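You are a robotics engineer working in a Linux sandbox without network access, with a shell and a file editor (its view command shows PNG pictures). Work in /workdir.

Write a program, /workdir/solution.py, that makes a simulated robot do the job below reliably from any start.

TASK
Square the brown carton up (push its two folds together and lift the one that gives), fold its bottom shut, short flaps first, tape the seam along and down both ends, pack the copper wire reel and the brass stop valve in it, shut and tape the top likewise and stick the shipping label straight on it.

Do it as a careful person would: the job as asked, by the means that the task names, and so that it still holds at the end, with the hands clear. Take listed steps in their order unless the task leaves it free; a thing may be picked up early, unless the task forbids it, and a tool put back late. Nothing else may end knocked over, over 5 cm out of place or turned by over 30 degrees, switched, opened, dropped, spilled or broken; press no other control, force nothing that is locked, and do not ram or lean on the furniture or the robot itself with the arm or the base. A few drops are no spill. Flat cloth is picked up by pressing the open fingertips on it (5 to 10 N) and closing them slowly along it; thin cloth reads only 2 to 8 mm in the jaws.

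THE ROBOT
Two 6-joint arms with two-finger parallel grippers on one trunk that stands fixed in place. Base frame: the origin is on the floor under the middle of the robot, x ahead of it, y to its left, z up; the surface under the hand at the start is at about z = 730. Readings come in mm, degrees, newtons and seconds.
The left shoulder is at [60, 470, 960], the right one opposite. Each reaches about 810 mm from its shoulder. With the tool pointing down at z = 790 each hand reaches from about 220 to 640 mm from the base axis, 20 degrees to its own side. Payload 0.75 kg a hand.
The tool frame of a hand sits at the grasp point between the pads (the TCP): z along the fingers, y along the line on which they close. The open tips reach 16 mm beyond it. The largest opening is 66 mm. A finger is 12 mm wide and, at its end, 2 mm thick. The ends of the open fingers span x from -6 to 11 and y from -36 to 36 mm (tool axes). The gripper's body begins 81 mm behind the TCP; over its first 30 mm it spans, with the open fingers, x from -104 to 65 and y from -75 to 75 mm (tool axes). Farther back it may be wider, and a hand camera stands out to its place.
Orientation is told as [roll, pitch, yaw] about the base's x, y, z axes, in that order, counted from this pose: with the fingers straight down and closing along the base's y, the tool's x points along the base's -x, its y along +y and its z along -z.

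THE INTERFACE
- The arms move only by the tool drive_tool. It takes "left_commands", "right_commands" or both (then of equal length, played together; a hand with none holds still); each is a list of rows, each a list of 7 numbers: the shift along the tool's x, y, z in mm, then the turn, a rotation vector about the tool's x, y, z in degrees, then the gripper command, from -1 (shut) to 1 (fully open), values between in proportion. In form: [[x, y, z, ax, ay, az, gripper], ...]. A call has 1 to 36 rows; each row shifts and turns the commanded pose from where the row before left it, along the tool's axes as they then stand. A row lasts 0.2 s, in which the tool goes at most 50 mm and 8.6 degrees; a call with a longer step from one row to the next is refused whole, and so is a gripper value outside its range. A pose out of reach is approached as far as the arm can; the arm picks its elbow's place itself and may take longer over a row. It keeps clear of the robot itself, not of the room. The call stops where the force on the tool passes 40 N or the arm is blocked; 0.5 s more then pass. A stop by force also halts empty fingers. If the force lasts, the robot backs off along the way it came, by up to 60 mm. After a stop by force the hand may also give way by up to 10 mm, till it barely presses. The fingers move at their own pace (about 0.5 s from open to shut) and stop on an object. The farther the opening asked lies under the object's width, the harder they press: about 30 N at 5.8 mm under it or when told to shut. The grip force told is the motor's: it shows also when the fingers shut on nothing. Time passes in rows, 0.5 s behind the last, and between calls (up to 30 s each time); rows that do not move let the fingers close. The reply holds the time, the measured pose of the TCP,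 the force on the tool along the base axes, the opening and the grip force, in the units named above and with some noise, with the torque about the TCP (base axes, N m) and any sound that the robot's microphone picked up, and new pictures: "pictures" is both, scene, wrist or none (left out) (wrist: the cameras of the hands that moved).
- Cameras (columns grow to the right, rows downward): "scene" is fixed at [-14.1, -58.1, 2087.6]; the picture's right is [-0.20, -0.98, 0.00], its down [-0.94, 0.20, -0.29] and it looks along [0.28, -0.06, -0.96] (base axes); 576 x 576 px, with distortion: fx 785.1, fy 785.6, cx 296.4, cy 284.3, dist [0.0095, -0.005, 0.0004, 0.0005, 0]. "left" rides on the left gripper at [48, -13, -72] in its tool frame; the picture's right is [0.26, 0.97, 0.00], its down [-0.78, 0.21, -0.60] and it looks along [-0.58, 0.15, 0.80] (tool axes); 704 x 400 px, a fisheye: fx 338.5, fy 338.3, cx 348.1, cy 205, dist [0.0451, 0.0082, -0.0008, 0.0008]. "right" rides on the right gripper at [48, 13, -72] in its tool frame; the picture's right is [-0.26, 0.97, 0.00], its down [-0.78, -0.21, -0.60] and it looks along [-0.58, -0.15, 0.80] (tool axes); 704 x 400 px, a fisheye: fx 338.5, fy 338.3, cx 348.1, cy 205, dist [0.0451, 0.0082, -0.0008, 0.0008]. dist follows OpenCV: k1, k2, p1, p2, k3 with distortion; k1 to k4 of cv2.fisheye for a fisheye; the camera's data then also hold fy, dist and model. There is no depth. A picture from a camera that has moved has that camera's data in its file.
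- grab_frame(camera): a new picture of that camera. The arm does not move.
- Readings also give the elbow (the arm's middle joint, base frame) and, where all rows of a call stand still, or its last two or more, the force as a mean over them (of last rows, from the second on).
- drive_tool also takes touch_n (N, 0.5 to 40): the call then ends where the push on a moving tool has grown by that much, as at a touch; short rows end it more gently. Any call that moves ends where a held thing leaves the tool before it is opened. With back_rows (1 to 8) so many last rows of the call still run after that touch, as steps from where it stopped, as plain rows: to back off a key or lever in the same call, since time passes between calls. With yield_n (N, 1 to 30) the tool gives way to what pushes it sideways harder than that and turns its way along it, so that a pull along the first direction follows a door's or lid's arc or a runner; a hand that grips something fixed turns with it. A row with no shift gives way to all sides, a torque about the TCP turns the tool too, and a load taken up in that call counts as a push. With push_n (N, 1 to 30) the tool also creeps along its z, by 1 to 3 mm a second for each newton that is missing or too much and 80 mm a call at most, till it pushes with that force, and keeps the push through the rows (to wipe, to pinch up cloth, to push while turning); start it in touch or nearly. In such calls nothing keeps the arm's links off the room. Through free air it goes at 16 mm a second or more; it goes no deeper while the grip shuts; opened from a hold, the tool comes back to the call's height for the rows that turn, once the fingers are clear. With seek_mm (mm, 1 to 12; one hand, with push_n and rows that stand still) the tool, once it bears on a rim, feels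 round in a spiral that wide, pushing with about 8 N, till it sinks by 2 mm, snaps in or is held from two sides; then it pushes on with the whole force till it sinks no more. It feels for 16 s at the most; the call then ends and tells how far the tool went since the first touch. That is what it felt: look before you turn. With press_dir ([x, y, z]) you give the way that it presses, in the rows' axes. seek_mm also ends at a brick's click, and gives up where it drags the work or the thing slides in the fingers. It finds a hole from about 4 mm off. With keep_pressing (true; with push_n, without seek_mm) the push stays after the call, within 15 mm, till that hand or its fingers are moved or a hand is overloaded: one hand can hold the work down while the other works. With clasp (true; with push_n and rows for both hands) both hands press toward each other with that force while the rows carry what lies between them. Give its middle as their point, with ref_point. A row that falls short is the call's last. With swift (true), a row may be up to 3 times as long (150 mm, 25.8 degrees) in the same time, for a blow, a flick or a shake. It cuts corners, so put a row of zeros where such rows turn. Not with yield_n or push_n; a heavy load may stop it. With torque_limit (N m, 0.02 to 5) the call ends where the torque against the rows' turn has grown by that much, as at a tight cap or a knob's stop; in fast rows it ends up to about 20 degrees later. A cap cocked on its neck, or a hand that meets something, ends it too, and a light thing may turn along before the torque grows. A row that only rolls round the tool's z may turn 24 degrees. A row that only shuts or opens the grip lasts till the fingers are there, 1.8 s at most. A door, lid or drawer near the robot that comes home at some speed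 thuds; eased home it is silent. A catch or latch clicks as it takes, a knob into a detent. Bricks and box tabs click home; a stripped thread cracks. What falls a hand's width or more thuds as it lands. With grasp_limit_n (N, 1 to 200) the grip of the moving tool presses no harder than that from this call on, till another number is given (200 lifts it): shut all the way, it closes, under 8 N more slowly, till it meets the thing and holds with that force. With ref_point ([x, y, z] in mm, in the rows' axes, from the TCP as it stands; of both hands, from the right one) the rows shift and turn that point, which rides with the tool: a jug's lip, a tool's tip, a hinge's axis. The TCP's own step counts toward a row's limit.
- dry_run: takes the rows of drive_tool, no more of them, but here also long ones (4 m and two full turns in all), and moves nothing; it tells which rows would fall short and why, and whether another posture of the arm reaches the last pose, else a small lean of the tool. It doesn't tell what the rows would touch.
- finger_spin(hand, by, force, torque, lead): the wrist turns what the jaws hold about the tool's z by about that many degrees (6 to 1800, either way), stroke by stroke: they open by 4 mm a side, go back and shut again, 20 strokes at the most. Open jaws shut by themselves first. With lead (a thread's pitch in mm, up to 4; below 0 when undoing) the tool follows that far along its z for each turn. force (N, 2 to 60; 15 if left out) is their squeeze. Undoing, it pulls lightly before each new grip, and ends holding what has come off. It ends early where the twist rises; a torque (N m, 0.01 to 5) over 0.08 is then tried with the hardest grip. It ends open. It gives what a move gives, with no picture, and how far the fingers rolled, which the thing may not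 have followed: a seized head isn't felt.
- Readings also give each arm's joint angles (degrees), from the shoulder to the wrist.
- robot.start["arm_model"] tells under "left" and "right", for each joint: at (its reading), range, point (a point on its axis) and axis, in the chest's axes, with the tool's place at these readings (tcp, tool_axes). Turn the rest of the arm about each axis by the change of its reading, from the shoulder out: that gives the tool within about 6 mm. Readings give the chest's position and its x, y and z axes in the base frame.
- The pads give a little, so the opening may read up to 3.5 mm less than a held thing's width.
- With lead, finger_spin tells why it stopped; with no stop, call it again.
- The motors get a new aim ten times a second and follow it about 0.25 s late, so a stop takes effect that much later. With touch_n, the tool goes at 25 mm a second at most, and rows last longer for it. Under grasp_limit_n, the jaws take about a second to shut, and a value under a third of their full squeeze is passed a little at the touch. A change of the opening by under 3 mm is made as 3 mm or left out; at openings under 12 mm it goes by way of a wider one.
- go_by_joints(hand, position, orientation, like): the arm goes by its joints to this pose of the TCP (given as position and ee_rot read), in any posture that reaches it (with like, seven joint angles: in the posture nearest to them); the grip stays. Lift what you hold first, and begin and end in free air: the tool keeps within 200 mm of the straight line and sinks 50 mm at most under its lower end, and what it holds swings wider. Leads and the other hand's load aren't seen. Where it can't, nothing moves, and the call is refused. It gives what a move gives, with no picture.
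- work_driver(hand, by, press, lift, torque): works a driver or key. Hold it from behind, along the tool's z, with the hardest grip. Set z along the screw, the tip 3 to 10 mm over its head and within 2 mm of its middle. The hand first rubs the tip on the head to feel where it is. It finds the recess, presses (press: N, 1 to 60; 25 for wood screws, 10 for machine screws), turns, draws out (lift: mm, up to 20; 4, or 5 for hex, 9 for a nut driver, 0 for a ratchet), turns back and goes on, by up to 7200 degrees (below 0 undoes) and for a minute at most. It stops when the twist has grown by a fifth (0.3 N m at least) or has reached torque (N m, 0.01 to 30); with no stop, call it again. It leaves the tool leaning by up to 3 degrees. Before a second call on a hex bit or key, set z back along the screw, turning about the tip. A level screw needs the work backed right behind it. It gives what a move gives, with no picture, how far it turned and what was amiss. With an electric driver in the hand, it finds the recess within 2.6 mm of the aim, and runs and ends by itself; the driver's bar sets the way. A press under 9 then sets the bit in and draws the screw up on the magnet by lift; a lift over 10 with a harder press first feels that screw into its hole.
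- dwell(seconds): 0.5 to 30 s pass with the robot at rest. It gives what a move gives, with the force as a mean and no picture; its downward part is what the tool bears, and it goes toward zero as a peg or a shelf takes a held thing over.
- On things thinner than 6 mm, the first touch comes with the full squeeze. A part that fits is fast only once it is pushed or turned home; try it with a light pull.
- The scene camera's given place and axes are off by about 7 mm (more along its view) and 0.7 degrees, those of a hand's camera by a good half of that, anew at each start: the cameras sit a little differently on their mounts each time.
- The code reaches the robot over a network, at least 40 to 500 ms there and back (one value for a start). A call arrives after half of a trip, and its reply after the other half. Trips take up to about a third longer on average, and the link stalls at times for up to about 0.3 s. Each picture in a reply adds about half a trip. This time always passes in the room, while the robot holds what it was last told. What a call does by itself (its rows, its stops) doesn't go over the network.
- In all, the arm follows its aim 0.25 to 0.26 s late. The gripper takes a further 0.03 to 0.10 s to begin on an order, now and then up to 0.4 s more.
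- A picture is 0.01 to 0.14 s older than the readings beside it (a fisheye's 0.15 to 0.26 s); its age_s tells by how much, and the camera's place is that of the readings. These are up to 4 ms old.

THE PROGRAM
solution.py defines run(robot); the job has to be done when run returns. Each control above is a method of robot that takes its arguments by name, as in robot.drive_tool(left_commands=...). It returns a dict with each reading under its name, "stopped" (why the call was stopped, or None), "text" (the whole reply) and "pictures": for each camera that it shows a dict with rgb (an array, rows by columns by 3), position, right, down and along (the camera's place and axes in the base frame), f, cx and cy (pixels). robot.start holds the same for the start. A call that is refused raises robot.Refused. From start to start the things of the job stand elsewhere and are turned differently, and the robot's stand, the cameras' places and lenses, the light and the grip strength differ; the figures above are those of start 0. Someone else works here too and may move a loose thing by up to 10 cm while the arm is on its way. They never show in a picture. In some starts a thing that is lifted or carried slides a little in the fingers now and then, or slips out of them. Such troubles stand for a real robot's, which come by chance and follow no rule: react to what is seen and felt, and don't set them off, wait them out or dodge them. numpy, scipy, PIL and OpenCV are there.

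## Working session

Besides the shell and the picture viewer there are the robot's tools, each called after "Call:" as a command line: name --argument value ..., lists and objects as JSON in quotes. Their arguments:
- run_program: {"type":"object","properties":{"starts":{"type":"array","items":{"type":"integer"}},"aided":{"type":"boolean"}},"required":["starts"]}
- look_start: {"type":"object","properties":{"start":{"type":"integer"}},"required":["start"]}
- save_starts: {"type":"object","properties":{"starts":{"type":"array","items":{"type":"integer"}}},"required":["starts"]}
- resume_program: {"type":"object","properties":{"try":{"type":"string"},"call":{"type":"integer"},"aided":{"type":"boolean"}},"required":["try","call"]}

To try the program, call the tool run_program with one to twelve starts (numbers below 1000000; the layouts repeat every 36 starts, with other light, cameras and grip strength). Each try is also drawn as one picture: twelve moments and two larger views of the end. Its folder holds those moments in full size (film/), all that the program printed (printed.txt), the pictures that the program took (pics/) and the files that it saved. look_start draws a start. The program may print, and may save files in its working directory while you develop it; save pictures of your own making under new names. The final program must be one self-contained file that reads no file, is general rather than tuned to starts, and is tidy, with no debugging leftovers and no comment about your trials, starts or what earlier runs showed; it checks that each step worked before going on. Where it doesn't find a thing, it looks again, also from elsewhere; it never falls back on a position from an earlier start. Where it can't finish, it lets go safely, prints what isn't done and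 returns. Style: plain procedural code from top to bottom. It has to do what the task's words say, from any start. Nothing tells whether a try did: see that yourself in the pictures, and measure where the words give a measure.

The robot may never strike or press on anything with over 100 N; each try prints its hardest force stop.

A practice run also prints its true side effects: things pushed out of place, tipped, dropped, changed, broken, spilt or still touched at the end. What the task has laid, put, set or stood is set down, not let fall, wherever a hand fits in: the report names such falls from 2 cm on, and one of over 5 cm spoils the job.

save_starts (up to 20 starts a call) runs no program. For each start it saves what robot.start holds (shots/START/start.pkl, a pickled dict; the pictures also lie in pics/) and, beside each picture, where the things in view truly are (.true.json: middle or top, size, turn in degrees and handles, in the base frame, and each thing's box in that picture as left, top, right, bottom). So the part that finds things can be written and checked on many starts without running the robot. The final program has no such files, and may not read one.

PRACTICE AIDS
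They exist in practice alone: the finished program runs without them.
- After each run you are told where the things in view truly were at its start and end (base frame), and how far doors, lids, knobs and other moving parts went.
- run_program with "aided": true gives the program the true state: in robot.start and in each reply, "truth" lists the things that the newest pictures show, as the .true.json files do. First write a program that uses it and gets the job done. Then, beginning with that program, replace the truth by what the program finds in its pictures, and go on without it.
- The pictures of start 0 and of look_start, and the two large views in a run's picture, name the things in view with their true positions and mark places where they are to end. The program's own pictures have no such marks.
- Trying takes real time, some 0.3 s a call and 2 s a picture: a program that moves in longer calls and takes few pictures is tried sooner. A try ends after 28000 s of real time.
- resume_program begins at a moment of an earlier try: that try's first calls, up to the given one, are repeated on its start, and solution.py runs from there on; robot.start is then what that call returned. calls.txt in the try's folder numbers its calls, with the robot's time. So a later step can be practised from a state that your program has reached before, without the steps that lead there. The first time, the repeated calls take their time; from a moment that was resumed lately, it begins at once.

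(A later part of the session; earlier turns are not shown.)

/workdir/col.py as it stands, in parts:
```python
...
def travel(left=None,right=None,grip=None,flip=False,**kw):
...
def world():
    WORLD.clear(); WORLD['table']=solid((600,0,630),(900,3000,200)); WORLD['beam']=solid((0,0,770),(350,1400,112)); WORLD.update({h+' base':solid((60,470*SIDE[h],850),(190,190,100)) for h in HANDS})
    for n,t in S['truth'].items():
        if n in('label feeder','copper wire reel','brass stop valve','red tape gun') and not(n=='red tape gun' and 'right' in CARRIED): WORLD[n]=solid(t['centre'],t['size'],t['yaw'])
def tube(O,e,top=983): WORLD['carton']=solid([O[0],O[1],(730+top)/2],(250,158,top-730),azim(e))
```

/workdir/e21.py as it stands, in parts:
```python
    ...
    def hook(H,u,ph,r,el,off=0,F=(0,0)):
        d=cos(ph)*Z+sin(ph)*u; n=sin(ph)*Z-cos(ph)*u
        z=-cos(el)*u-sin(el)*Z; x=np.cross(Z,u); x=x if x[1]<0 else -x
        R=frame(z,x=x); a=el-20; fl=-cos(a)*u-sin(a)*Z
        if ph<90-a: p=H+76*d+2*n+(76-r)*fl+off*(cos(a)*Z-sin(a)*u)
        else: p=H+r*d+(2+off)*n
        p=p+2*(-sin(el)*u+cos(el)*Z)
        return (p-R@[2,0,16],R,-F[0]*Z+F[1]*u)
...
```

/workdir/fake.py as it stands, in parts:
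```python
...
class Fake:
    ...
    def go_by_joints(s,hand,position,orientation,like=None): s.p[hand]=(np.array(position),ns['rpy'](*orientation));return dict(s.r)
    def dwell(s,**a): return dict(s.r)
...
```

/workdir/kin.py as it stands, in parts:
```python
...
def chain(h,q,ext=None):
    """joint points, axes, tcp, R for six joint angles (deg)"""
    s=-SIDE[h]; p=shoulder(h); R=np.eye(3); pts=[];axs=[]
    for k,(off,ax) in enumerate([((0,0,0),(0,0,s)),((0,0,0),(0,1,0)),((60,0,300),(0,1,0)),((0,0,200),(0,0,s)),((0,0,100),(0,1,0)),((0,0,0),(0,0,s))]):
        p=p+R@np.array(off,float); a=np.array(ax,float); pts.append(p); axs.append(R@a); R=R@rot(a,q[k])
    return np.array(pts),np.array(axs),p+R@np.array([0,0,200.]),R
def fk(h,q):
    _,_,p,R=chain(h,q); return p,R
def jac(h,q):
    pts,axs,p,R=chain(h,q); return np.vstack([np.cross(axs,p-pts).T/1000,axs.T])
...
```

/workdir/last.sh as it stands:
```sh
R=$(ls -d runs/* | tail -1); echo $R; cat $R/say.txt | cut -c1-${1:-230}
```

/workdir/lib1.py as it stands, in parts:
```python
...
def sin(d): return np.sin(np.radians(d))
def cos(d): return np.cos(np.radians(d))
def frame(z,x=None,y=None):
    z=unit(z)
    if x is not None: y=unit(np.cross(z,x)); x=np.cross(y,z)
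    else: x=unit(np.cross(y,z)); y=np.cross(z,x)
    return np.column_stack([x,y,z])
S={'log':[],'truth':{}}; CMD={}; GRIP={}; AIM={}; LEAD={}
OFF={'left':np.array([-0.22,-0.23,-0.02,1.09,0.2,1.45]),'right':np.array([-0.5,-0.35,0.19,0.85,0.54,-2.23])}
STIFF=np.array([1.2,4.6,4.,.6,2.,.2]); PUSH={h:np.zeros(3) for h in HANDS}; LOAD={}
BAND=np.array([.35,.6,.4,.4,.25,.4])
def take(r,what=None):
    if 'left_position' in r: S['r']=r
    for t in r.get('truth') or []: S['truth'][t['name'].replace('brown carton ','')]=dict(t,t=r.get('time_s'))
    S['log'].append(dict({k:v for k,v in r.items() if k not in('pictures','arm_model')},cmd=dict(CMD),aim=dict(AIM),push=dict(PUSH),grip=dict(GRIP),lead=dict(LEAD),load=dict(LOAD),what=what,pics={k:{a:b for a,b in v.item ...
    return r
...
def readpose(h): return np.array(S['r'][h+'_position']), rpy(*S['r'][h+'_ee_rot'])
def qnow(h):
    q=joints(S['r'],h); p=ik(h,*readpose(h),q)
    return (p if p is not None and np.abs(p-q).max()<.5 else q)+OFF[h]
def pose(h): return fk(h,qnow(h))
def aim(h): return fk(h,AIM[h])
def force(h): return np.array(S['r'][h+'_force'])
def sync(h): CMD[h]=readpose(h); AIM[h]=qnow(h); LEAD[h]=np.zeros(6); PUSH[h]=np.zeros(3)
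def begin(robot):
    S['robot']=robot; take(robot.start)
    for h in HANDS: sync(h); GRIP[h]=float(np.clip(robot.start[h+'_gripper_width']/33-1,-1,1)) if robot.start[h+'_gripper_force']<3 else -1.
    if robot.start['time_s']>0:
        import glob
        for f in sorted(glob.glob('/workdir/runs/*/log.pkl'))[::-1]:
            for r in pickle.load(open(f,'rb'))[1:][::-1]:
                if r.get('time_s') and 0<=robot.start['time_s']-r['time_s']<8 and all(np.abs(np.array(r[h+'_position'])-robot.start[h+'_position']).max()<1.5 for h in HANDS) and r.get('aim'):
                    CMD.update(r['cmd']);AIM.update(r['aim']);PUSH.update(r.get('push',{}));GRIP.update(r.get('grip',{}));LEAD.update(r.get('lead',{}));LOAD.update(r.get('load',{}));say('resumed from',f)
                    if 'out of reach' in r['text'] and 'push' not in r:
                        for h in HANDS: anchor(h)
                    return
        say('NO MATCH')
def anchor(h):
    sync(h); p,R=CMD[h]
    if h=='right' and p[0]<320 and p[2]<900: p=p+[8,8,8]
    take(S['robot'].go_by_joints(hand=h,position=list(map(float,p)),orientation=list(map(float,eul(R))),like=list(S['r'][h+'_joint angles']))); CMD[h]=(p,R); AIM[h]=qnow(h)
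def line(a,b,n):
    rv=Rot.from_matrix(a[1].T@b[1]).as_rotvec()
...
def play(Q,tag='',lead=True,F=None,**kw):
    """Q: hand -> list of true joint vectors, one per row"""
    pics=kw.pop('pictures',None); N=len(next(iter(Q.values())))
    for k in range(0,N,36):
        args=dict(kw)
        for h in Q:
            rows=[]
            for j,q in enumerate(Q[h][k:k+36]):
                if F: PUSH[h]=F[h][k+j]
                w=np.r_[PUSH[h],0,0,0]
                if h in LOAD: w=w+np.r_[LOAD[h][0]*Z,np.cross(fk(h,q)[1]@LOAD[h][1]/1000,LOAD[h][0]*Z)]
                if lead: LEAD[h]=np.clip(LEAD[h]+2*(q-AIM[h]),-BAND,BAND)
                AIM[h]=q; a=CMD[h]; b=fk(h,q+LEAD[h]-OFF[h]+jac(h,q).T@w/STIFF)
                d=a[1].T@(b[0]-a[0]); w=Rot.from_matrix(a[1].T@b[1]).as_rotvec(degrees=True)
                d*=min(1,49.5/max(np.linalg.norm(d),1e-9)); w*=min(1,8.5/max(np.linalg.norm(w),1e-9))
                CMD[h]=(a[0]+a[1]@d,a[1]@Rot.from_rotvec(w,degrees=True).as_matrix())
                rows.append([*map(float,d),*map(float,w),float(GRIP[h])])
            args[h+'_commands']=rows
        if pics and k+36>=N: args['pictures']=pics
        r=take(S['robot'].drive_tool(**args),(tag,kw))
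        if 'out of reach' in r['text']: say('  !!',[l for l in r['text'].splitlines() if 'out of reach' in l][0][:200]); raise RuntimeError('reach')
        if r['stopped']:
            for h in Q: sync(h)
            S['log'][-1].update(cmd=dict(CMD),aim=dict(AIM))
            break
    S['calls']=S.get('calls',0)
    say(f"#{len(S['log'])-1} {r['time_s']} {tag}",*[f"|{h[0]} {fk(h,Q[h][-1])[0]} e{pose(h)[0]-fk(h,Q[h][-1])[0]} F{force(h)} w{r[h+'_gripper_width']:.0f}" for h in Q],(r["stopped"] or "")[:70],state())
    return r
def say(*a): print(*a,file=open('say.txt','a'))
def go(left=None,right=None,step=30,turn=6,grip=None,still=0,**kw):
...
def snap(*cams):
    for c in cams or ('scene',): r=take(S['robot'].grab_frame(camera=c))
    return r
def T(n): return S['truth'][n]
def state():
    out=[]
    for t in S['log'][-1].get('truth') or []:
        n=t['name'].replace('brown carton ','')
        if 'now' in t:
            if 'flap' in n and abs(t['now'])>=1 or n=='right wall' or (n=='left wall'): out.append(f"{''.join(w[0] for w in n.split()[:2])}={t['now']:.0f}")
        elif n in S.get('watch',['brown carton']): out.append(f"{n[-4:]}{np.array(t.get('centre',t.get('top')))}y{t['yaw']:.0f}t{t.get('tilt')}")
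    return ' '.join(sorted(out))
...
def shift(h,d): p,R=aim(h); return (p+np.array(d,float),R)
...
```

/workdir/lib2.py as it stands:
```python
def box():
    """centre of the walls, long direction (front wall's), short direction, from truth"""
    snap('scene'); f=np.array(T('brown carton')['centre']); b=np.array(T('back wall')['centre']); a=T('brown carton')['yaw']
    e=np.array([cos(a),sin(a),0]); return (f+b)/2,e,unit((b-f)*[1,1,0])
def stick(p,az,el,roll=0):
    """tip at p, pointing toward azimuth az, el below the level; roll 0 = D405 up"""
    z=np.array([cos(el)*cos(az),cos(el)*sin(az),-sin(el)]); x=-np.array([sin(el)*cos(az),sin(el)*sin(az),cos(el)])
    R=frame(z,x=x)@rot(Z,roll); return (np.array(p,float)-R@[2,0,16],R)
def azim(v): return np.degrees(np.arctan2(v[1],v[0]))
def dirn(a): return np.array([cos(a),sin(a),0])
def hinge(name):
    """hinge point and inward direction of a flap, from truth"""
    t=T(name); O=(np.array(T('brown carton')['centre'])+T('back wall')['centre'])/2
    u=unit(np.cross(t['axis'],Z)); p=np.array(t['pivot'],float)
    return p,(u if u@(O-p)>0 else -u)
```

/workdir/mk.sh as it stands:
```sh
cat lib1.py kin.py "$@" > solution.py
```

```bash
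cd /workdir
python3 - <<'E'
s=open('lib1.py').read()
s=s.replace("BAND=np.array([.35,.6,.4,.4,.25,.4])\n","""def droop(h,q):
    \"\"\"how far the joints sag under the arm's weight, and their dead band\"\"\"
    pts,axs,p,R=chain(h,q); c=pts[4]+R@[-15,0,80]
    g=np.einsum('ij,ij->i',np.cross(c-pts+.7*(pts[4]-pts)*(np.arange(6)<3)[:,None]+.8*(pts[2]-pts)*(np.arange(6)<2)[:,None],-Z),axs)/1000
    return g*[0,1.22,.8,5.5,4,0],np.array([.14,.27+.57*abs(g[1]),.43,.22,.18,.2])
""")
s=s.replace("def sync(h): CMD[h]=readpose(h); AIM[h]=qnow(h);","def sync(h): AIM[h]=qnow(h); CMD[h]=fk(h,AIM[h]-OFF[h]-droop(h,AIM[h])[0]);")
s=s.replace("what=what,pics","what=what,v=2,pics")
s=s.replace("""                    if 'out of reach' in r['text'] and 'push' not in r:
""","""                    if 'out of reach' in r['text'] or 'v' not in r:
""")
s=s.replace("""        say('NO MATCH')
""","""        say('NO MATCH')
    for h in HANDS: anchor(h)
""")
s=s.replace("""    if h=='right' and p[0]<320 and p[2]<900: p=p+[8,8,8]
""","")
s=s.replace("; CMD[h]=(p,R); AIM[h]=qnow(h)\n","; say('anchor',h,pose(h)[0]-aim(h)[0])\n")
s=s.replace("""                if lead: LEAD[h]=np.clip(LEAD[h]+2*(q-AIM[h]),-BAND,BAND)
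                AIM[h]=q; a=CMD[h]; b=fk(h,q+LEAD[h]-OFF[h]+jac(h,q).T@w/STIFF)""","""                sag,band=droop(h,q)
                if lead: LEAD[h]=np.clip(LEAD[h]+2*(q-AIM[h]),-band,band)
                AIM[h]=q; a=CMD[h]; b=fk(h,q+LEAD[h]-OFF[h]-sag+jac(h,q).T@w/STIFF)""")
s=s.replace("STIFF=np.array([1.2,4.6,4.,.6,2.,.2])","STIFF=np.array([1.2,4.6,4.,.6,1.5,.2])")
open('lib1.py','w').write(s)
s=open('lib2.py').read()
s+='''def hook(H,u,ph,r,el,off=0,F=(0,0),side=1):
    """back of the shut fingers on a flap that stands at ph; the tool points out of the box"""
    d=cos(ph)*Z+sin(ph)*u; n=sin(ph)*Z-cos(ph)*u
    R=frame(-cos(el)*u-sin(el)*Z,x=side*np.cross(Z,u)); a=el-20; fl=-cos(a)*u-sin(a)*Z
    if ph<90-a: p=H+76*d+2*n+(76-r)*fl+off*(cos(a)*Z-sin(a)*u)
    else: p=H+r*d+(2+off)*n
    return (p+2*(-sin(el)*u+cos(el)*Z)-R@[2,0,16],R,-F[0]*Z+F[1]*u)
'''
open('lib2.py','w').write(s)
E
cat > e23.py <<'E'
def main(robot):
    O,e,s=box(); world(); tube(O,e); h='right'
    go(right=shift(h,[-20,0,90]))
    H,u=hinge('right bottom flap')
    def step(*a,**k):
        go(right=hook(H,u,*a,side=-1),step=8,turn=4,pictures='scene',tag=str(a))
    travel(right=hook(H,u,0,58,55,65,side=-1)[:2])
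    step(0,58,55,8)
    go(right=[hook(H,u,*a,side=-1) for a in[(0,58,55,0,(3,1)),(15,58,55,0,(5,1)),(30,58,55,0,(6,1)),(50,58,65,0,(6,1)),(70,52,75,0,(7,0)),(90,45,85,0,(8,0))]],step=6,pictures='scene')
    for ph in(110,125,135): step(ph,40,90,0,(10,0))
    go(right=[hook(H,u,ph,40,90,side=-1) for ph in(110,90,70)]+[hook(H,u,70,40,90,100,side=-1)],step=15,pictures='scene')
    O,e,s=box(); tube(O,e)
    if e[0]<0: e=-e
    l=np.cross(Z,e); a=azim(e); H=O*[1,1,0]+907*Z
    def longs(th,r,off,f=0):
        out=[]
        for sg in(1,-1):
            d=cos(th)*Z-sin(th)*sg*l; n=sin(th)*Z+cos(th)*sg*l
            out.append((*stick(H+sg*77*l+r*d+(2+off)*n,a-90*sg,30),-f*n))
        return out
    travel(*[w[:2] for w in longs(0,58,40)],grip={'left':0,'right':0})
    go(*longs(0,58,6),step=8,pictures='both')
    for th,f in((10,2),(20,3),(30,4),(45,5),(60,6),(75,7),(90,8),(90,11)):
        go(*longs(th,58,0,f),step=5,pictures='both' if f>10 else 'scene')
    for th in(75,55,40):
        go(*longs(th,58,0),step=8,pictures='scene')
    go(*longs(40,58,50),pictures='both')
E
sh mk.sh lib2.py col.py e23.py && python3 fake.py 035_start1 -1; tail -2 runs/035_start1/calls.txt
```

```text
FAKE
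25
lines; last:
#25 151.0  |l [406. -33. 962.] e[ 0.  1. 22.] F[ 1. -1. -1.] w33 |r [ 418. -140.  962.] e[ 2.  0. 17.] F[-8. -7. -1.] w33  bb=-1 ft=1 lb=83 lw=90 rton[404. -10. 856.]y-174t90 rw=90
#26 151.9  |l [402.   5. 995.] e[-1.  2. 19.] F[ 1. -1. -1.] w33 |r [ 422. -178.  995.] e[ 1. -0. 16.] F[-8. -7. -1.] w33  bb=-1 ft=1 lb=83 lw=90 rton[404. -10. 856.]y-174t90 rw=90
52 113.7 s drive_tool
53 115.3 s drive_tool
```

Call:
resume_program --try "runs/035_start1" --call 53 --aided true

```text
start 1: the program ran to its end; ended at 174 s after 26 calls; force stops 2, the hardest at 40 N; side effects: carton back bottom is still touched; carton front bottom is still touched; picture: runs/037_start1/film.png
truly, at the start (base frame, mm): brown carton middle [470.0, 20.0, 732.0], turned -90.0 degrees; copper wire reel middle [317.0, 237.0, 749.0], turned 128.0 degrees; brown carton inside top [425.0, 20.0, 808.0], turned -90.0 degrees; brass stop valve middle [433.0, 316.0, 750.0], turned -51.0 degrees; shipping label middle [565.0, 255.0, 805.0], turned -90.0 degrees; brown carton front bottom flap middle [381.0, 20.0, 732.0], turned to 0.0 degrees (shut 90.0, open 0.0); brown carton left bottom flap middle [385.0, 55.0, 738.0], turned to 0.0 degrees (shut 90.0, open 0.0); brown carton back bottom flap middle [381.0, -130.0, 741.0], turned to 0.0 degrees (shut 90.0, open 0.0); brown carton left wall middle [470.0, 55.0, 738.0], turned to 2.0 degrees (shut 90.0, open 0.0); brown carton back wall middle [470.0, -130.0, 741.0], turned to 178.0 degrees (shut 90.0, open 0.0); terminal block middle [407.0, 433.0, 748.0], turned -90.0 degrees; terminal cover middle [531.0, 436.0, 751.0], turned -90.0 degrees; brown carton left top flap middle [555.0, 55.0,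 738.0], turned to 0.0 degrees (shut 90.0, open 0.0); brown carton front top flap middle [559.0, 20.0, 732.0], turned to 0.0 degrees (shut 90.0, open 0.0); shaft cap middle [469.0, 475.0, 746.0], turned -90.0 degrees; label feeder middle [591.0, 255.0, 767.0], turned -90.0 degrees
truly, at the end (base frame, mm): brown carton middle [399.0, -11.0, 856.0], turned -174.0 degrees; copper wire reel middle [317.0, 237.0, 749.0], turned 128.0 degrees; brown carton inside top [407.0, -88.0, 901.0], turned -174.0 degrees; brass stop valve middle [433.0, 316.0, 750.0], turned -51.0 degrees; shipping label middle [565.0, 255.0, 805.0], turned -90.0 degrees; brown carton front bottom flap middle [399.0, -13.0, 945.0], turned to 2.6 degrees (shut 90.0, open 0.0); brown carton back bottom flap middle [412.0, -163.0, 945.0], turned to 2.3 degrees (shut 90.0, open 0.0); brown carton back wall middle [412.0, -165.0, 856.0], turned to 91.0 degrees (shut 90.0, open 0.0); brown carton right bottom flap middle [330.0, -97.0, 916.0], turned to 71.2 degrees (shut 90.0, open 0.0); brown carton left bottom flap middle [479.0, -80.0, 908.0], turned to 82.5 degrees (shut 90.0, open 0.0); brown carton right wall middle [294.0, -100.0, 856.0], turned to 89.0 degrees (shut 90.0, open 0.0); brown carton left wall middle [517.0, -76.0, 856.0], turned to 89.0 degrees (shut 90.0, open 0.0); brown carton front top flap middle [399.0, -12.0, 768.0], turned to 0.3 degrees (shut 90.0, open 0.0); brown carton back top flap middle [412.0, -164.0, 768.0], turned to 0.7 degrees (shut 90.0, open 0.0); brown carton right top flap middle [294.0, -100.0, 772.0], turned to -0.0 degrees (shut 90.0, open 0.0); red tape gun middle [494.0, -359.0, 759.0], turned 4.0 degrees
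truly, parts that move: brown carton front bottom flap turns from 90 (shut) to 0 (open) degrees: 0 at the start, -0.1 to 9.6 on the way, 2.6 at the end; brown carton left bottom flap turns from 90 (shut) to 0 (open) degrees: 0 at the start, 0 to 143.3 on the way, 82.5 at the end; brown carton back bottom flap turns from 90 (shut) to 0 (open) degrees: 0 at the start, -4.3 to 9.5 on the way, 2.3 at the end; brown carton left wall turns from 90 (shut) to 0 (open) degrees: 2 at the start, 2 to 99.9 on the way, 89 at the end; brown carton back wall turns from 90 (shut) to 0 (open) degrees: 178 at the start, 80.1 to 178 on the way, 91 at the end; brown carton left top flap turns from 90 (shut) to 0 (open) degrees: 0 at the start, 0 to 0 on the way, 0 at the end; brown carton front top flap turns from 90 (shut) to 0 (open) degrees: 0 at the start, -1.3 to 4.3 on the way, 0.3 at the end; brown carton right wall turns from 90 (shut) to 0 (open) degrees: 99.9 at the start, 89 to 99.9 on the way, 89 at the end
```

```bash
cd /workdir && sh last.sh
```

```text
runs/037_start1
resumed from /workdir/runs/035_start1/log.pkl
anchor left [0. 0. 0.]
anchor right [-0. -0. -0.]
#4 118.8  |r [ 466.  -80. 1027.] e[-1.  0.  4.] F[-4. -5. -3.] w0  bb=-1 ft=1 lb=83 lw=90 rton[404. -10. 856.]y-174t90 rw=90
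#5 121.4  |r [ 255. -101. 1036.] e[1. 1. 1.] F[6. 8. 1.] w0  bb=-1 ft=1 lb=83 lw=90 rton[404. -10. 856.]y-174t90 rw=90
#6 123.6 (0, 58, 55, 8) |r [287. -97. 989.] e[-1. -0.  1.] F[-6. -6. -1.] w0  bb=-1 ft=1 lb=83 lw=90 rton[404. -10. 856.]y-174t90 rw=90
#7 129.0  |r [345. -92. 921.] e[ 1. -3. -2.] F[6. 8. 3.] w0  bb=-1 bt=2 lb=83 lw=90 rb=94 rton[401. -11. 857.]y-174t90 rw=90
#8 130.4 (110, 40, 90, 0, (10, 0)) |r [337. -92. 907.] e[ 0. -4. -5.] F[6. 7. 3.] w0  bb=-1 bt=2 lb=83 lw=90 rb=115 rton[397. -12. 859.]y-173t90 rw=90
#9 131.5 (125, 40, 90, 0, (10, 0)) |r [333. -93. 898.] e[-1. -5. -6.] F[5. 7. 3.] w0  bb=-1 bt=2 lb=83 lw=90 rb=130 rton[397. -12. 858.]y-173t90 rw=90
#10 132.4 (135, 40, 90, 0, (10, 0)) |r [328. -93. 892.] e[ 0. -5. -5.] F[6. 6. 3.] w0  bb=-1 bt=2 lb=83 lw=90 rb=136 rton[396. -13. 856.]y-173t90 rw=90
#11 135.8  |r [ 301.  -96. 1029.] e[-1. -1.  0.] F[ 0.  1. -2.] w0  bb=-1 bt=1 ft=1 lb=82 lw=89 rb=71 rton[394. -12. 856.]y-174t90 rw=89
#13 141.4  |l [388.  43. 975.] e[-1.  1. -0.] F[-1. -0.  2.] w33 |r [ 416. -220.  975.] e[-0. -1. -1.] F[ 0. -0.  3.] w33  bb=-1 bt=1 ft=1 lb=82 lw=89 rb=71 rton[394. -12. 856.]y-174t90 rw=89
#14 143.0  |l [392.   9. 975.] e[-0. -0.  1.] F[-4.  4.  1.] w33 |r [ 412. -186.  975.] e[-1.  0. -0.] F[-6. -2.  0.] w33  bb=-1 bt=1 ft=1 lb=82 lw=89 rb=71 rton[394. -12. 856.]y-174t90 rw=89
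#15 144.7  |l [393.  -7. 974.] e[ 3.  3. -1.] F[-5.  8.  0.] w33 |r [ 411. -170.  974.] e[ 2. -4.  0.] F[-5. -5.  1.] w33  bb=7 bt=1 fb=8 ft=1 lb=82 lw=90 rb=71 rton[394. -12. 856.]y-174t90 rw=90
#16 146.1  |l [394. -17. 972.] e[14. 12. -2.] F[-7. 18.  3.] w33 |r [ 410. -160.  972.] e[ 10. -14.  -1.] F[ -4. -14.   2.] w33  bb=8 bt=2 fb=10 lb=82 lw=90 rb=71 rton[394. -13. 856.]y-174t90 rw=90
#17 147.4  |l [395. -26. 968.] e[24. 22. -5.] F[-7. 24.  5.] w33 |r [ 409. -151.  968.] e[ 19. -25.  -2.] F[ -3. -19.   3.] w33  bb=8 bt=3 fb=10 lb=82 lw=90 rb=72 rton[395. -14. 856.]y-174t90 rw=90
#18 149.0  |l [397. -39. 959.] e[41. 36. -8.] F[-8. 32.  8.] w33 |r [ 407. -138.  959.] e[ 29. -41.  -7.] F[ -1. -27.   6.] w33  bb=8 bt=2 fb=10 lb=82 lw=90 rb=72 rton[399. -16. 856.]y-177t90 rw=90
#19 150.4  |l [398. -48. 947.] e[ 53.  51. -11.] F[ 4. -1. -2.] w33 |r [ 406. -129.  947.] e[ 37. -55.  -5.] F[ 0. -2. -3.] w33 stopped in row 4 (right hand): the arm was blocked (hand on something  bb=4 bt=2 fb=3 lb=82 lw=90 rb=7
#20 154.1  |l [398. -54. 934.] e[ 62.  59. -13.] F[ 1.  0. -0.] w33 |r [ 406. -123.  934.] e[ 41. -62.  -9.] F[-0.  0. -1.] w33 stopped in row 15 (right hand): the arm was blocked (hand on something bb=2 fb=2 lb=82 lw=90 rb=71 rto
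#21 158.1  |l [399. -57. 919.] e[69. 62. -2.] F[ 1. -0. -0.] w33 |r [ 405. -120.  919.] e[ 42. -64.  -3.] F[ 1. -1.  0.] w33 stopped in row 17 (left hand): the force on the tool passed its limit  bb=2 fb=2 lb=82 lw=91 rb=71 rton[4
#22 162.3  |l [399. -57. 919.] e[72. 63. -3.] F[-2.  2.  2.] w33 |r [ 405. -120.  919.] e[ 43. -64.  -4.] F[-4. -2.  2.] w33 stopped in row 18 (left hand): the force on the tool passed its limit  bb=2 fb=2 lb=82 lw=91 rb=71 rton[4
#23 165.7  |l [398. -54. 934.] e[ 73.  62. -17.] F[-0.  0. -1.] w33 |r [ 406. -123.  934.] e[ 46. -58.  -7.] F[ 1. -1.  0.] w33 stopped in row 12 (left hand): the arm was blocked (hand on something  bb=2 fb=1 lb=82 lw=92 rb=71 rto
#24 169.6  |l [397. -45. 952.] e[ 62.  54. -20.] F[-2.  2.  0.] w33 |r [ 407. -132.  952.] e[ 37. -49.  -5.] F[ 0. -2.  0.] w33 stopped in row 13 (left hand): the arm was blocked (hand on something  bb=3 fb=1 lb=83 lw=91 rb=71 rto
#25 172.5  |l [396. -35. 962.] e[42. 35. -4.] F[ 5. 14. -1.] w32 |r [ 408. -142.  962.] e[ 27. -33.  -1.] F[  3. -16.  -0.] w33  bb=10 fb=8 lb=82 lw=90 rb=71 rton[403. -13. 856.]y-179t90 rw=90
#26 173.7  |l [392.   3. 995.] e[-4. -4. -4.] F[ 6. -5. -2.] w33 |r [ 412. -180.  995.] e[-1.  2. -3.] F[ 1.  0. -4.] w33  bb=2 fb=3 lb=82 lw=89 rb=71 rton[399. -11. 856.]y-174t90 rw=89
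```

```bash
cd /workdir
cat >> lib2.py <<'E'
def straddle(H,u,depth,inner,w,side=1,F=0,el=90):
    """jaws across a wall, opened w, the inner fingertip at inner from the wall's middle and depth under the hinge"""
    R=frame(-cos(el)*u-sin(el)*Z,x=side*np.cross(Z,u)); y=sin(el)*u-cos(el)*Z
    return (H+inner*u-depth*Z-w/2*y-R@[2,0,16],R,-F*Z)
def jaws(w): return float(np.clip(w/33-1,-1,1))
def longs(O,e,th,r,off,f=0,el=30):
    out=[];l=np.cross(Z,e);H=O*[1,1,0]+907*Z
    for sg in(1,-1):
        d=cos(th)*Z-sin(th)*sg*l; n=sin(th)*Z+cos(th)*sg*l
        out.append((*stick(H+sg*77*l+r*d+(2+off)*n,azim(e)-90*sg,el),-f*n))
    return out
E
cat > e24.py <<'E'
def main(robot):
    O,e,s=box(); world(); tube(O,e); h='right'
    H,u=hinge('right bottom flap')
    go(right=straddle(H,u,-40,52,66,-1),grip={h:1},pictures='scene')
    go(right=straddle(H,u,22,50,66,-1,8),step=8,pictures='scene')
    for w in(40,30,22,16):
        go(right=straddle(H,u,25,w-2,w,-1,8),grip={h:jaws(w)},step=4,still=3,pictures='scene'); say(S['r']['right_gripper_force'])
        take(robot.dwell(seconds=3)); snap('scene'); say(state())
        go(right=straddle(H,u,22,50,66,-1,4),grip={h:1},step=8); go(right=straddle(H,u,-25,52,66,-1),step=10,still=3,pictures='scene')
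        if T('right bottom flap')['now']>86: break
        go(right=straddle(H,u,22,50,66,-1,8),step=8)
    go(right=straddle(H,u,-125,52,66,-1))
    O,e,s=box(); tube(O,e)
    if e[0]<0: e=-e
    travel(*[w[:2] for w in longs(O,e,0,58,40)],grip={'left':0,'right':0})
    go(*longs(O,e,0,58,6),step=8,pictures='both')
    for th,f in((10,2),(20,3),(30,4),(45,5),(60,6),(75,7),(90,8),(90,11)):
        go(*longs(O,e,th,58,0,f),step=5,pictures='both' if f>10 else 'scene')
        if T('front bottom flap')['now']<th-20: return
    for th in(75,55,40):
        go(*longs(O,e,th,58,0),step=8,pictures='scene')
    go(*longs(O,e,40,58,50),pictures='both')
E
sh mk.sh lib2.py col.py e24.py && python3 fake.py 037_start1 11; sed -n 62,67p runs/037_start1/calls.txt
```

```text
FAKE
32
lines; last:
#32 173.2  |l [393.  -7. 974.] e[-2. -6.  9.] F[ 1. -1. -0.] w33 |r [ 411. -170.  974.] e[0. 7. 8.] F[ 0.  1. -2.] w33  bb=-1 bt=1 ft=1 lb=82 lw=89 rb=71 rton[394. -12. 856.]y-174t90 rw=89
#33 174.3  |l [394. -17. 972.] e[-4. -7.  9.] F[ 1. -1. -0.] w33 |r [ 410. -160.  972.] e[-2.  9.  7.] F[ 0.  1. -2.] w33  bb=-1 bt=1 ft=1 lb=82 lw=89 rb=71 rton[394. -12. 856.]y-174t90 rw=89
62 131.5 s drive_tool
63 132.4 s drive_tool
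64 135.8 s drive_tool
65 136.0 s grab_frame
66 141.4 s drive_tool
67 143.0 s drive_tool
```

Call:
resume_program --try "runs/037_start1" --call 64 --aided true

```text
start 1: the program ran to its end; ended at 186 s after 30 calls; force stops 0; side effects: none; picture: runs/038_start1/film.png
truly, at the start (base frame, mm): brown carton middle [470.0, 20.0, 732.0], turned -90.0 degrees; copper wire reel middle [317.0, 237.0, 749.0], turned 128.0 degrees; brown carton inside top [425.0, 20.0, 808.0], turned -90.0 degrees; brass stop valve middle [433.0, 316.0, 750.0], turned -51.0 degrees; shipping label middle [565.0, 255.0, 805.0], turned -90.0 degrees; brown carton front bottom flap middle [381.0, 20.0, 732.0], turned to 0.0 degrees (shut 90.0, open 0.0); brown carton left bottom flap middle [385.0, 55.0, 738.0], turned to 0.0 degrees (shut 90.0, open 0.0); brown carton back bottom flap middle [381.0, -130.0, 741.0], turned to 0.0 degrees (shut 90.0, open 0.0); brown carton left wall middle [470.0, 55.0, 738.0], turned to 2.0 degrees (shut 90.0, open 0.0); brown carton back wall middle [470.0, -130.0, 741.0], turned to 178.0 degrees (shut 90.0, open 0.0); terminal block middle [407.0, 433.0, 748.0], turned -90.0 degrees; terminal cover middle [531.0, 436.0, 751.0], turned -90.0 degrees; brown carton left top flap middle [555.0, 55.0, 738.0], turned to 0.0 degrees (shut 90.0, open 0.0); brown carton front top flap middle [559.0, 20.0, 732.0], turned to 0.0 degrees (shut 90.0, open 0.0); shaft cap middle [469.0, 475.0, 746.0], turned -90.0 degrees; label feeder middle [591.0, 255.0, 767.0], turned -90.0 degrees
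truly, at the end (base frame, mm): brown carton middle [387.0, -10.0, 856.0], turned -173.0 degrees; copper wire reel middle [317.0, 237.0, 749.0], turned 128.0 degrees; brown carton inside top [397.0, -86.0, 901.0], turned -173.0 degrees; brass stop valve middle [433.0, 316.0, 750.0], turned -51.0 degrees; shipping label middle [565.0, 255.0, 805.0], turned -90.0 degrees; brown carton front bottom flap middle [391.0, -39.0, 932.0], turned to 50.2 degrees (shut 90.0, open 0.0); brown carton back bottom flap middle [402.0, -133.0, 932.0], turned to 50.2 degrees (shut 90.0, open 0.0); brown carton back wall middle [406.0, -163.0, 856.0], turned to 90.2 degrees (shut 90.0, open 0.0); brown carton right bottom flap middle [323.0, -95.0, 905.0], turned to 87.1 degrees (shut 90.0, open 0.0); brown carton left bottom flap middle [470.0, -77.0, 905.0], turned to 87.0 degrees (shut 90.0, open 0.0); brown carton right wall middle [286.0, -100.0, 856.0], turned to 89.8 degrees (shut 90.0, open 0.0); brown carton front top flap middle [388.0, -11.0, 768.0], turned to 1.5 degrees (shut 90.0, open 0.0); brown carton back top flap middle [406.0, -162.0, 768.0], turned to 0.2 degrees (shut 90.0, open 0.0); brown carton right top flap middle [285.0, -100.0, 772.0], turned to -0.0 degrees (shut 90.0, open 0.0); red tape gun middle [494.0, -359.0, 759.0], turned 4.0 degrees; label feeder middle [591.0, 255.0, 767.0], turned -90.0 degrees
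truly, parts that move: brown carton front bottom flap turns from 90 (shut) to 0 (open) degrees: 0 at the start, -0.1 to 90.7 on the way, 50.2 at the end; brown carton left bottom flap turns from 90 (shut) to 0 (open) degrees: 0 at the start, 0 to 95.1 on the way, 87 at the end; brown carton back bottom flap turns from 90 (shut) to 0 (open) degrees: 0 at the start, -1.4 to 90.7 on the way, 50.2 at the end; brown carton left wall turns from 90 (shut) to 0 (open) degrees: 2 at the start, 2 to 90.2 on the way, 89.8 at the end; brown carton back wall turns from 90 (shut) to 0 (open) degrees: 178 at the start, 89.8 to 178 on the way, 90.2 at the end; brown carton left top flap turns from 90 (shut) to 0 (open) degrees: 0 at the start, 0 to 0 on the way, 0 at the end; brown carton front top flap turns from 90 (shut) to 0 (open) degrees: 0 at the start, 0 to 1.5 on the way, 1.5 at the end; brown carton right bottom flap turns from 90 (shut) to 0 (open) degrees: -0 at the start, -0 to 146.3 on the way, 87.1 at the end
```

```bash
cd /workdir && sh last.sh
```

```text
runs/038_start1
resumed from /workdir/runs/037_start1/log.pkl
#2 137.4  |r [310. -97. 959.] e[ 0. -1.  1.] F[0. 0. 3.] w66  bb=-1 bt=1 ft=1 lb=82 lw=89 rb=71 rton[394. -12. 856.]y-174t90 rw=89
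#3 139.7  |r [308. -97. 897.] e[-2. -3. -5.] F[0. 1. 4.] w66  bb=-1 bt=1 ft=1 lb=82 lw=89 rb=123 rton[394. -12. 856.]y-174t90 rw=89
#4 141.5  |r [309. -97. 894.] e[-4. -3. -6.] F[-1. -2.  1.] w40 stopped in row 4 (right hand): the held thing left the tool; the comma bb=-1 ft=1 lb=82 lw=89 rb=132 rton[390. -12. 856.]y-173t90 rw=89
1.1
bb=-1 ft=1 lb=82 lw=89 rb=132 rton[390. -12. 856.]y-173t90 rw=89
#7 146.5  |r [308. -97. 897.] e[ 0. -2. -3.] F[ 2.  3. -1.] w66  bb=-1 ft=1 lb=82 lw=89 rb=117 rton[390. -12. 856.]y-173t90 rw=89
#8 148.7  |r [310. -97. 944.] e[ 0. -0. -2.] F[-0.  2. -4.] w66  bb=-1 ft=1 lb=82 lw=89 rb=77 rton[386. -12. 856.]y-173t90 rw=89
#9 150.7  |r [308. -97. 897.] e[ -5.  -3. -10.] F[1. 1. 4.] w66  bb=-1 ft=1 lb=82 lw=89 rb=123 rton[385. -12. 856.]y-173t90 rw=89
#10 152.3  |r [304. -98. 894.] e[ -3.  -3. -10.] F[3. 4. 4.] w28  bb=-1 ft=1 lb=82 lw=89 rb=146 rton[392. -11. 856.]y-173t90 rw=89
0.5
bb=-1 ft=1 lb=82 lw=89 rb=146 rton[392. -11. 857.]y-173t90 rw=89
#13 157.4  |r [308. -97. 897.] e[-1. -3. -7.] F[-3. -6.  1.] w66  bb=-1 lb=82 lw=89 rb=123 rton[392. -11. 856.]y-173t90 rw=89
#14 159.6  |r [310. -97. 944.] e[-1. -0. -2.] F[ 1.  1. -4.] w66  bb=-1 lb=82 lw=89 rb=87 rton[387. -11. 856.]y-173t90 rw=89
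#15 161.2  |r [ 310.  -97. 1044.] e[ 1. -1. -3.] F[ 1.  1. -3.] w66  bb=-1 lb=82 lw=89 rb=87 rton[387. -11. 856.]y-173t90 rw=89
#17 166.8  |l [379.  44. 975.] e[-1.  1. -2.] F[-1.  1.  1.] w33 |r [ 411. -218.  975.] e[-1. -1. -4.] F[0. 1. 2.] w33  bb=-1 lb=82 lw=89 rb=87 rton[387. -11. 856.]y-173t90 rw=89
#18 168.4  |l [383.  10. 975.] e[-0.  1. -2.] F[-5.  4.  1.] w33 |r [ 407. -184.  975.] e[-1. -0. -3.] F[-5. -2.  0.] w33  bb=-1 lb=82 lw=89 rb=87 rton[387. -11. 856.]y-173t90 rw=89
#19 170.2  |l [385.  -6. 974.] e[ 4.  3. -2.] F[-5.  9.  2.] w33 |r [ 405. -168.  974.] e[ 4. -4. -3.] F[-4. -6.  1.] w33  bb=8 fb=8 lb=82 lw=89 rb=87 rton[387. -10. 856.]y-173t90 rw=89
#20 171.7  |l [386. -16. 972.] e[ 7.  6. -1.] F[-5. 11.  3.] w33 |r [ 404. -158.  972.] e[ 6. -7. -3.] F[-3. -9.  2.] w33  bb=14 fb=16 lb=82 lw=89 rb=87 rton[386. -10. 856.]y-173t90 rw=89
#21 173.0  |l [387. -25. 968.] e[ 7.  6. -2.] F[-4. 13.  5.] w33 |r [ 403. -149.  968.] e[ 6. -9. -3.] F[ -5. -12.   4.] w33  bb=24 fb=26 lb=83 lw=90 rb=87 rton[385. -11. 856.]y-173t90 rw=90
#22 174.6  |l [389. -37. 959.] e[ 9.  7. -0.] F[-3. 10.  7.] w33 |r [ 401. -137.  959.] e[ 8. -7. -2.] F[ -3. -10.   6.] w33  bb=44 bt=1 fb=43 lb=86 rb=87 rton[388. -11. 856.]y-173t90 rw=90
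#23 176.1  |l [390. -47. 947.] e[ 9.  6. -2.] F[-3.  8.  7.] w33 |r [ 400. -127.  947.] e[ 8. -7. -1.] F[ 0. -6.  6.] w33  bb=61 fb=64 ft=1 lb=88 rb=88 rton[387. -10. 856.]y-173t90 rw=90
#24 177.8  |l [391. -53. 934.] e[-5. -2. -6.] F[-3.  4.  6.] w33 |r [ 399. -121.  934.] e[-4.  2. -6.] F[-1. -1.  6.] w33  bb=88 fb=89 ft=2 lb=90 rb=90 rton[387. -10. 856.]y-173t90 rw=90
#25 179.3  |l [391. -55. 919.] e[-1. -3.  7.] F[-1.  2. 15.] w33 |r [ 399. -119.  919.] e[-0.  3.  6.] F[ 2.  1. 20.] w33  bb=90 fb=90 ft=2 lb=91 lw=90 rb=91 rton[387. -10. 856.]y-173t90 rw=90
#26 180.3  |l [391. -55. 919.] e[-1. -3.  7.] F[-3.  2. 18.] w33 |r [ 399. -119.  919.] e[-0.  3.  6.] F[-0. -0. 22.] w33  bb=91 fb=91 ft=2 lb=95 lw=90 rb=95 rton[387. -10. 856.]y-173t90 rw=90
#27 182.1  |l [391. -53. 934.] e[ 0. -1.  5.] F[ 2. -2. -1.] w33 |r [ 399. -121.  934.] e[ 2. -0.  1.] F[-0.  0. -1.] w33  bb=80 fb=77 ft=2 lb=89 lw=90 rb=89 rton[387. -10. 856.]y-173t90 rw=90
#28 183.4  |l [390. -44. 952.] e[-1.  0.  0.] F[ 5. -7. -3.] w33 |r [ 400. -130.  952.] e[ 1. -0. -0.] F[ 2.  1. -4.] w33  bb=60 fb=60 ft=2 lb=88 rb=88 rton[387. -10. 856.]y-173t90 rw=90
#29 184.6  |l [388. -33. 962.] e[-2.  0. -2.] F[ 5. -7. -3.] w33 |r [ 402. -141.  962.] e[ 1. -0. -1.] F[ 5.  3. -3.] w33  bb=50 fb=50 ft=2 lb=87 rb=87 rton[387. -10. 856.]y-173t90 rw=90
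#30 185.7  |l [384.   5. 995.] e[ 1. -1. -2.] F[ 6. -6. -2.] w33 |r [ 406. -179.  995.] e[ 0.  1. -1.] F[ 0.  1. -4.] w33  bb=50 fb=50 ft=2 lb=87 rb=87 rton[387. -10. 856.]y-173t90 rw=90
```

```bash
cd /workdir
ls -t v | head -30; cat e9.py e10.py e11b.py; ls runs/015_start1/pics runs/016_start1/pics runs/017_start1/pics runs/014_start1/pics
```

```text
m.png
o0.png
o1.png
s0.png
all3.png
all2.png
all1.png
all0.png
def gun():
    t=T('red tape gun'); return f"gun {t['centre']} y{t['yaw']} t{t['tilt']} {t['foot_top_z']} h{t['handles']}"
def main(robot):
    S['watch']=[]
    a=np.array([cos(5),sin(5),0]);b=np.array([sin(5),-cos(5),0]);o=np.array([494,-358,759.])
    R=frame(-Z,x=-a); g=o-48*a+17*b+3*Z
    goj(right=(g+120*Z,R),left=(np.array([450,-60,900.]),frame(-Y*.5-Z*.85,x=Y)),grip={'right':.3,'left':1},pictures='both')
    go(right=(g+30*Z,R));go(right=(g,R),step=10,pictures='wrist')
    go(grip={'right':-1},still=4,pictures='both');say(gun(),S['r']['right_gripper_force'])
    for dz in (15,40,100):
        go(right=(g+dz*Z,R),step=10,still=3,pictures='wrist');say(gun(),S['r']['right_gripper_force'],S['r']['right_ft_torque'])
    snap('left')
    r=take(robot.dwell(seconds=10));snap('right');say(gun(),force('right'),S['r']['right_ft_torque'])
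    go(right=(g+140*Z,rot(b,30)@R),still=3,pictures='wrist');say(gun(),S['r']['right_ft_torque']);snap('left')
    go(right=(g+140*Z,rot(a,40)@R),still=3,pictures='wrist');say(gun(),S['r']['right_ft_torque']);snap('left')
    go(right=(g+140*Z,rot(a,80)@R),still=3,pictures='wrist');say(gun(),S['r']['right_ft_torque']);snap('left')
    r=take(robot.dwell(seconds=10));snap('right');say(gun(),force('right'),S['r']['right_ft_torque'])
    go(right=(g+140*Z,R),still=3,pictures='wrist');say(gun(),S['r']['right_ft_torque']);snap('left')
def gun():
    t=T('red tape gun'); p,R=pose('right'); c=R.T@(t['centre']-p); h=R.T@(t['handles'][0]-p)
    return f"   gun {t['centre']} y{t['yaw']} t{t['tilt']} {t['foot_top_z']} tool: c{c} h{h} piv {np.degrees(np.arctan2((c-h)[0],(c-h)[2])):.1f} w{S['r']['right_gripper_width']}"
def main(robot):
    S['watch']=[]
    a=np.array([cos(5),sin(5),0]);b=np.array([sin(5),-cos(5),0]);o=np.array([494,-358,759.])
    R=rot(b,15)@frame(-Z,x=-a); g=o-98*a+17*b+6*Z
    goj(right=(g+120*Z,R),left=(np.array([450,-20,950.]),frame(-Y*.6-Z*.75,x=Y)),grip={'right':.3,'left':1},pictures='both')
    go(right=(g+30*Z,R));go(right=(g,R),step=10,pictures='wrist')
    go(grip={'right':-1},still=4,pictures='both');say(gun())
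    nose=g+250*a
    for th in (20,45,70):
        go(right=(nose-250*cos(th)*a+(250*sin(th)+th*.3)*Z,R),step=20,still=2,pictures='wrist');say(gun())
    p=nose-110*a+300*Z
    go(right=(p,R),step=20,still=2,pictures='wrist');say(gun());snap('left')
    for t in (0,-10,-20):
        go(right=(p,rot(b,t)@frame(-Z,x=-a)),step=20,still=3,pictures='wrist');say(gun())
    go(right=(p,frame(-Z,x=-a)),step=20,still=3,pictures='wrist');say(gun());snap('left','scene')
def gun():
    t=T('red tape gun'); p,R=pose('right'); c=R.T@(t['centre']-p); h=R.T@(t['handles'][0]-p)
    return f"   gun {t['centre']} t{t['tilt']} {t['foot_top_z']} tool: c{c} h{h} w{S['r']['right_gripper_width']} M{S['r']['right_ft_torque']}"
def main(robot):
    S['watch']=['brown carton']
    piv=13.4; at=np.array([-sin(piv),0,cos(piv)]);bt=-Y;ct=np.array([-cos(piv),0,-sin(piv)]);G=np.column_stack([at,bt,ct]);roller=np.array([-29,18,109])+141*at+50*bt
    def gp(p,psi,b=-Y):
        c=np.cross(Z,b); M=rot(c,psi); R=np.column_stack([M@-Z,M@b,c])@G.T
        return (np.array(p,float)-R@roller,R)
    GRIP['right']=-1
    go(right=gp((400,-300,810),0),step=20)
    go(right=[gp((400,-300,810),0,rot(Z,t)@-Y) for t in (45,90)],step=20)
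    RL=frame(-Y*.6-Z*.8,x=Y)
    go(left=tip(np.array([465,0,790]),RL));go(left=tip(np.array([465,0,744]),RL),step=10,pictures='wrist')
    for psi,zz in ((-46,748),(-35,746),(-15,744)):
        go(right=gp((400,-170,790),psi,X),step=20)
        go(right=gp((400,-170,zz),psi,X),step=5,still=4,pictures='wrist',tag=f'press {psi}');say(gun());snap('left')
        go(right=gp((460,-170,zz),psi+8,X),step=5,pictures='wrist');say(gun())
        r=go(right=gp((480,-170,800),psi+8,X),step=5,pictures='wrist');snap('left')
    snap('scene')
runs/014_start1/pics:
000_left.json
000_left.png
000_right.json
000_right.png
000_scene.json
000_scene.png
001_scene.json
001_scene.png
002_right.json
002_right.png
002_scene.json
002_scene.png
005_right.json
005_right.png

runs/015_start1/pics:
000_left.json
000_left.png
000_right.json
000_right.png
000_scene.json
000_scene.png
001_left.json
001_left.png
001_right.json
001_right.png
001_scene.json
001_scene.png
005_right.json
005_right.png
010_right.json
010_right.png
016_right.json
016_right.png
021_right.json
021_right.png
025_right.json
025_right.png
031_right.json
031_right.png
036_right.json
036_right.png
041_right.json
041_right.png

runs/016_start1/pics:
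000_left.json
000_left.png
000_right.json
000_right.png
000_scene.json
000_scene.png
001_left.json
001_left.png
001_right.json
001_right.png
001_scene.json
001_scene.png
003_right.json
003_right.png
004_right.json
004_right.png
004_scene.json
004_scene.png
005_right.json
005_right.png
006_right.json
006_right.png
007_right.json
007_right.png
009_left.json
009_left.png
012_right.json
012_right.png
013_right.json
013_right.png
014_left.json
014_left.png
015_right.json
015_right.png
017_left.json
017_left.png
018_right.json
018_right.png
019_left.json
019_left.png
022_right.json
022_right.png
023_right.json
023_right.png
024_left.json
024_left.png

runs/017_start1/pics:
000_left.json
000_left.png
000_right.json
000_right.png
000_scene.json
000_scene.png
001_left.json
001_left.png
001_right.json
001_right.png
001_scene.json
001_scene.png
003_right.json
003_right.png
004_right.json
004_right.png
004_scene.json
004_scene.png
005_right.json
005_right.png
006_right.json
006_right.png
007_right.json
007_right.png
009_right.json
009_right.png
010_left.json
010_left.png
011_right.json
011_right.png
012_right.json
012_right.png
014_scene.json
014_scene.png
```

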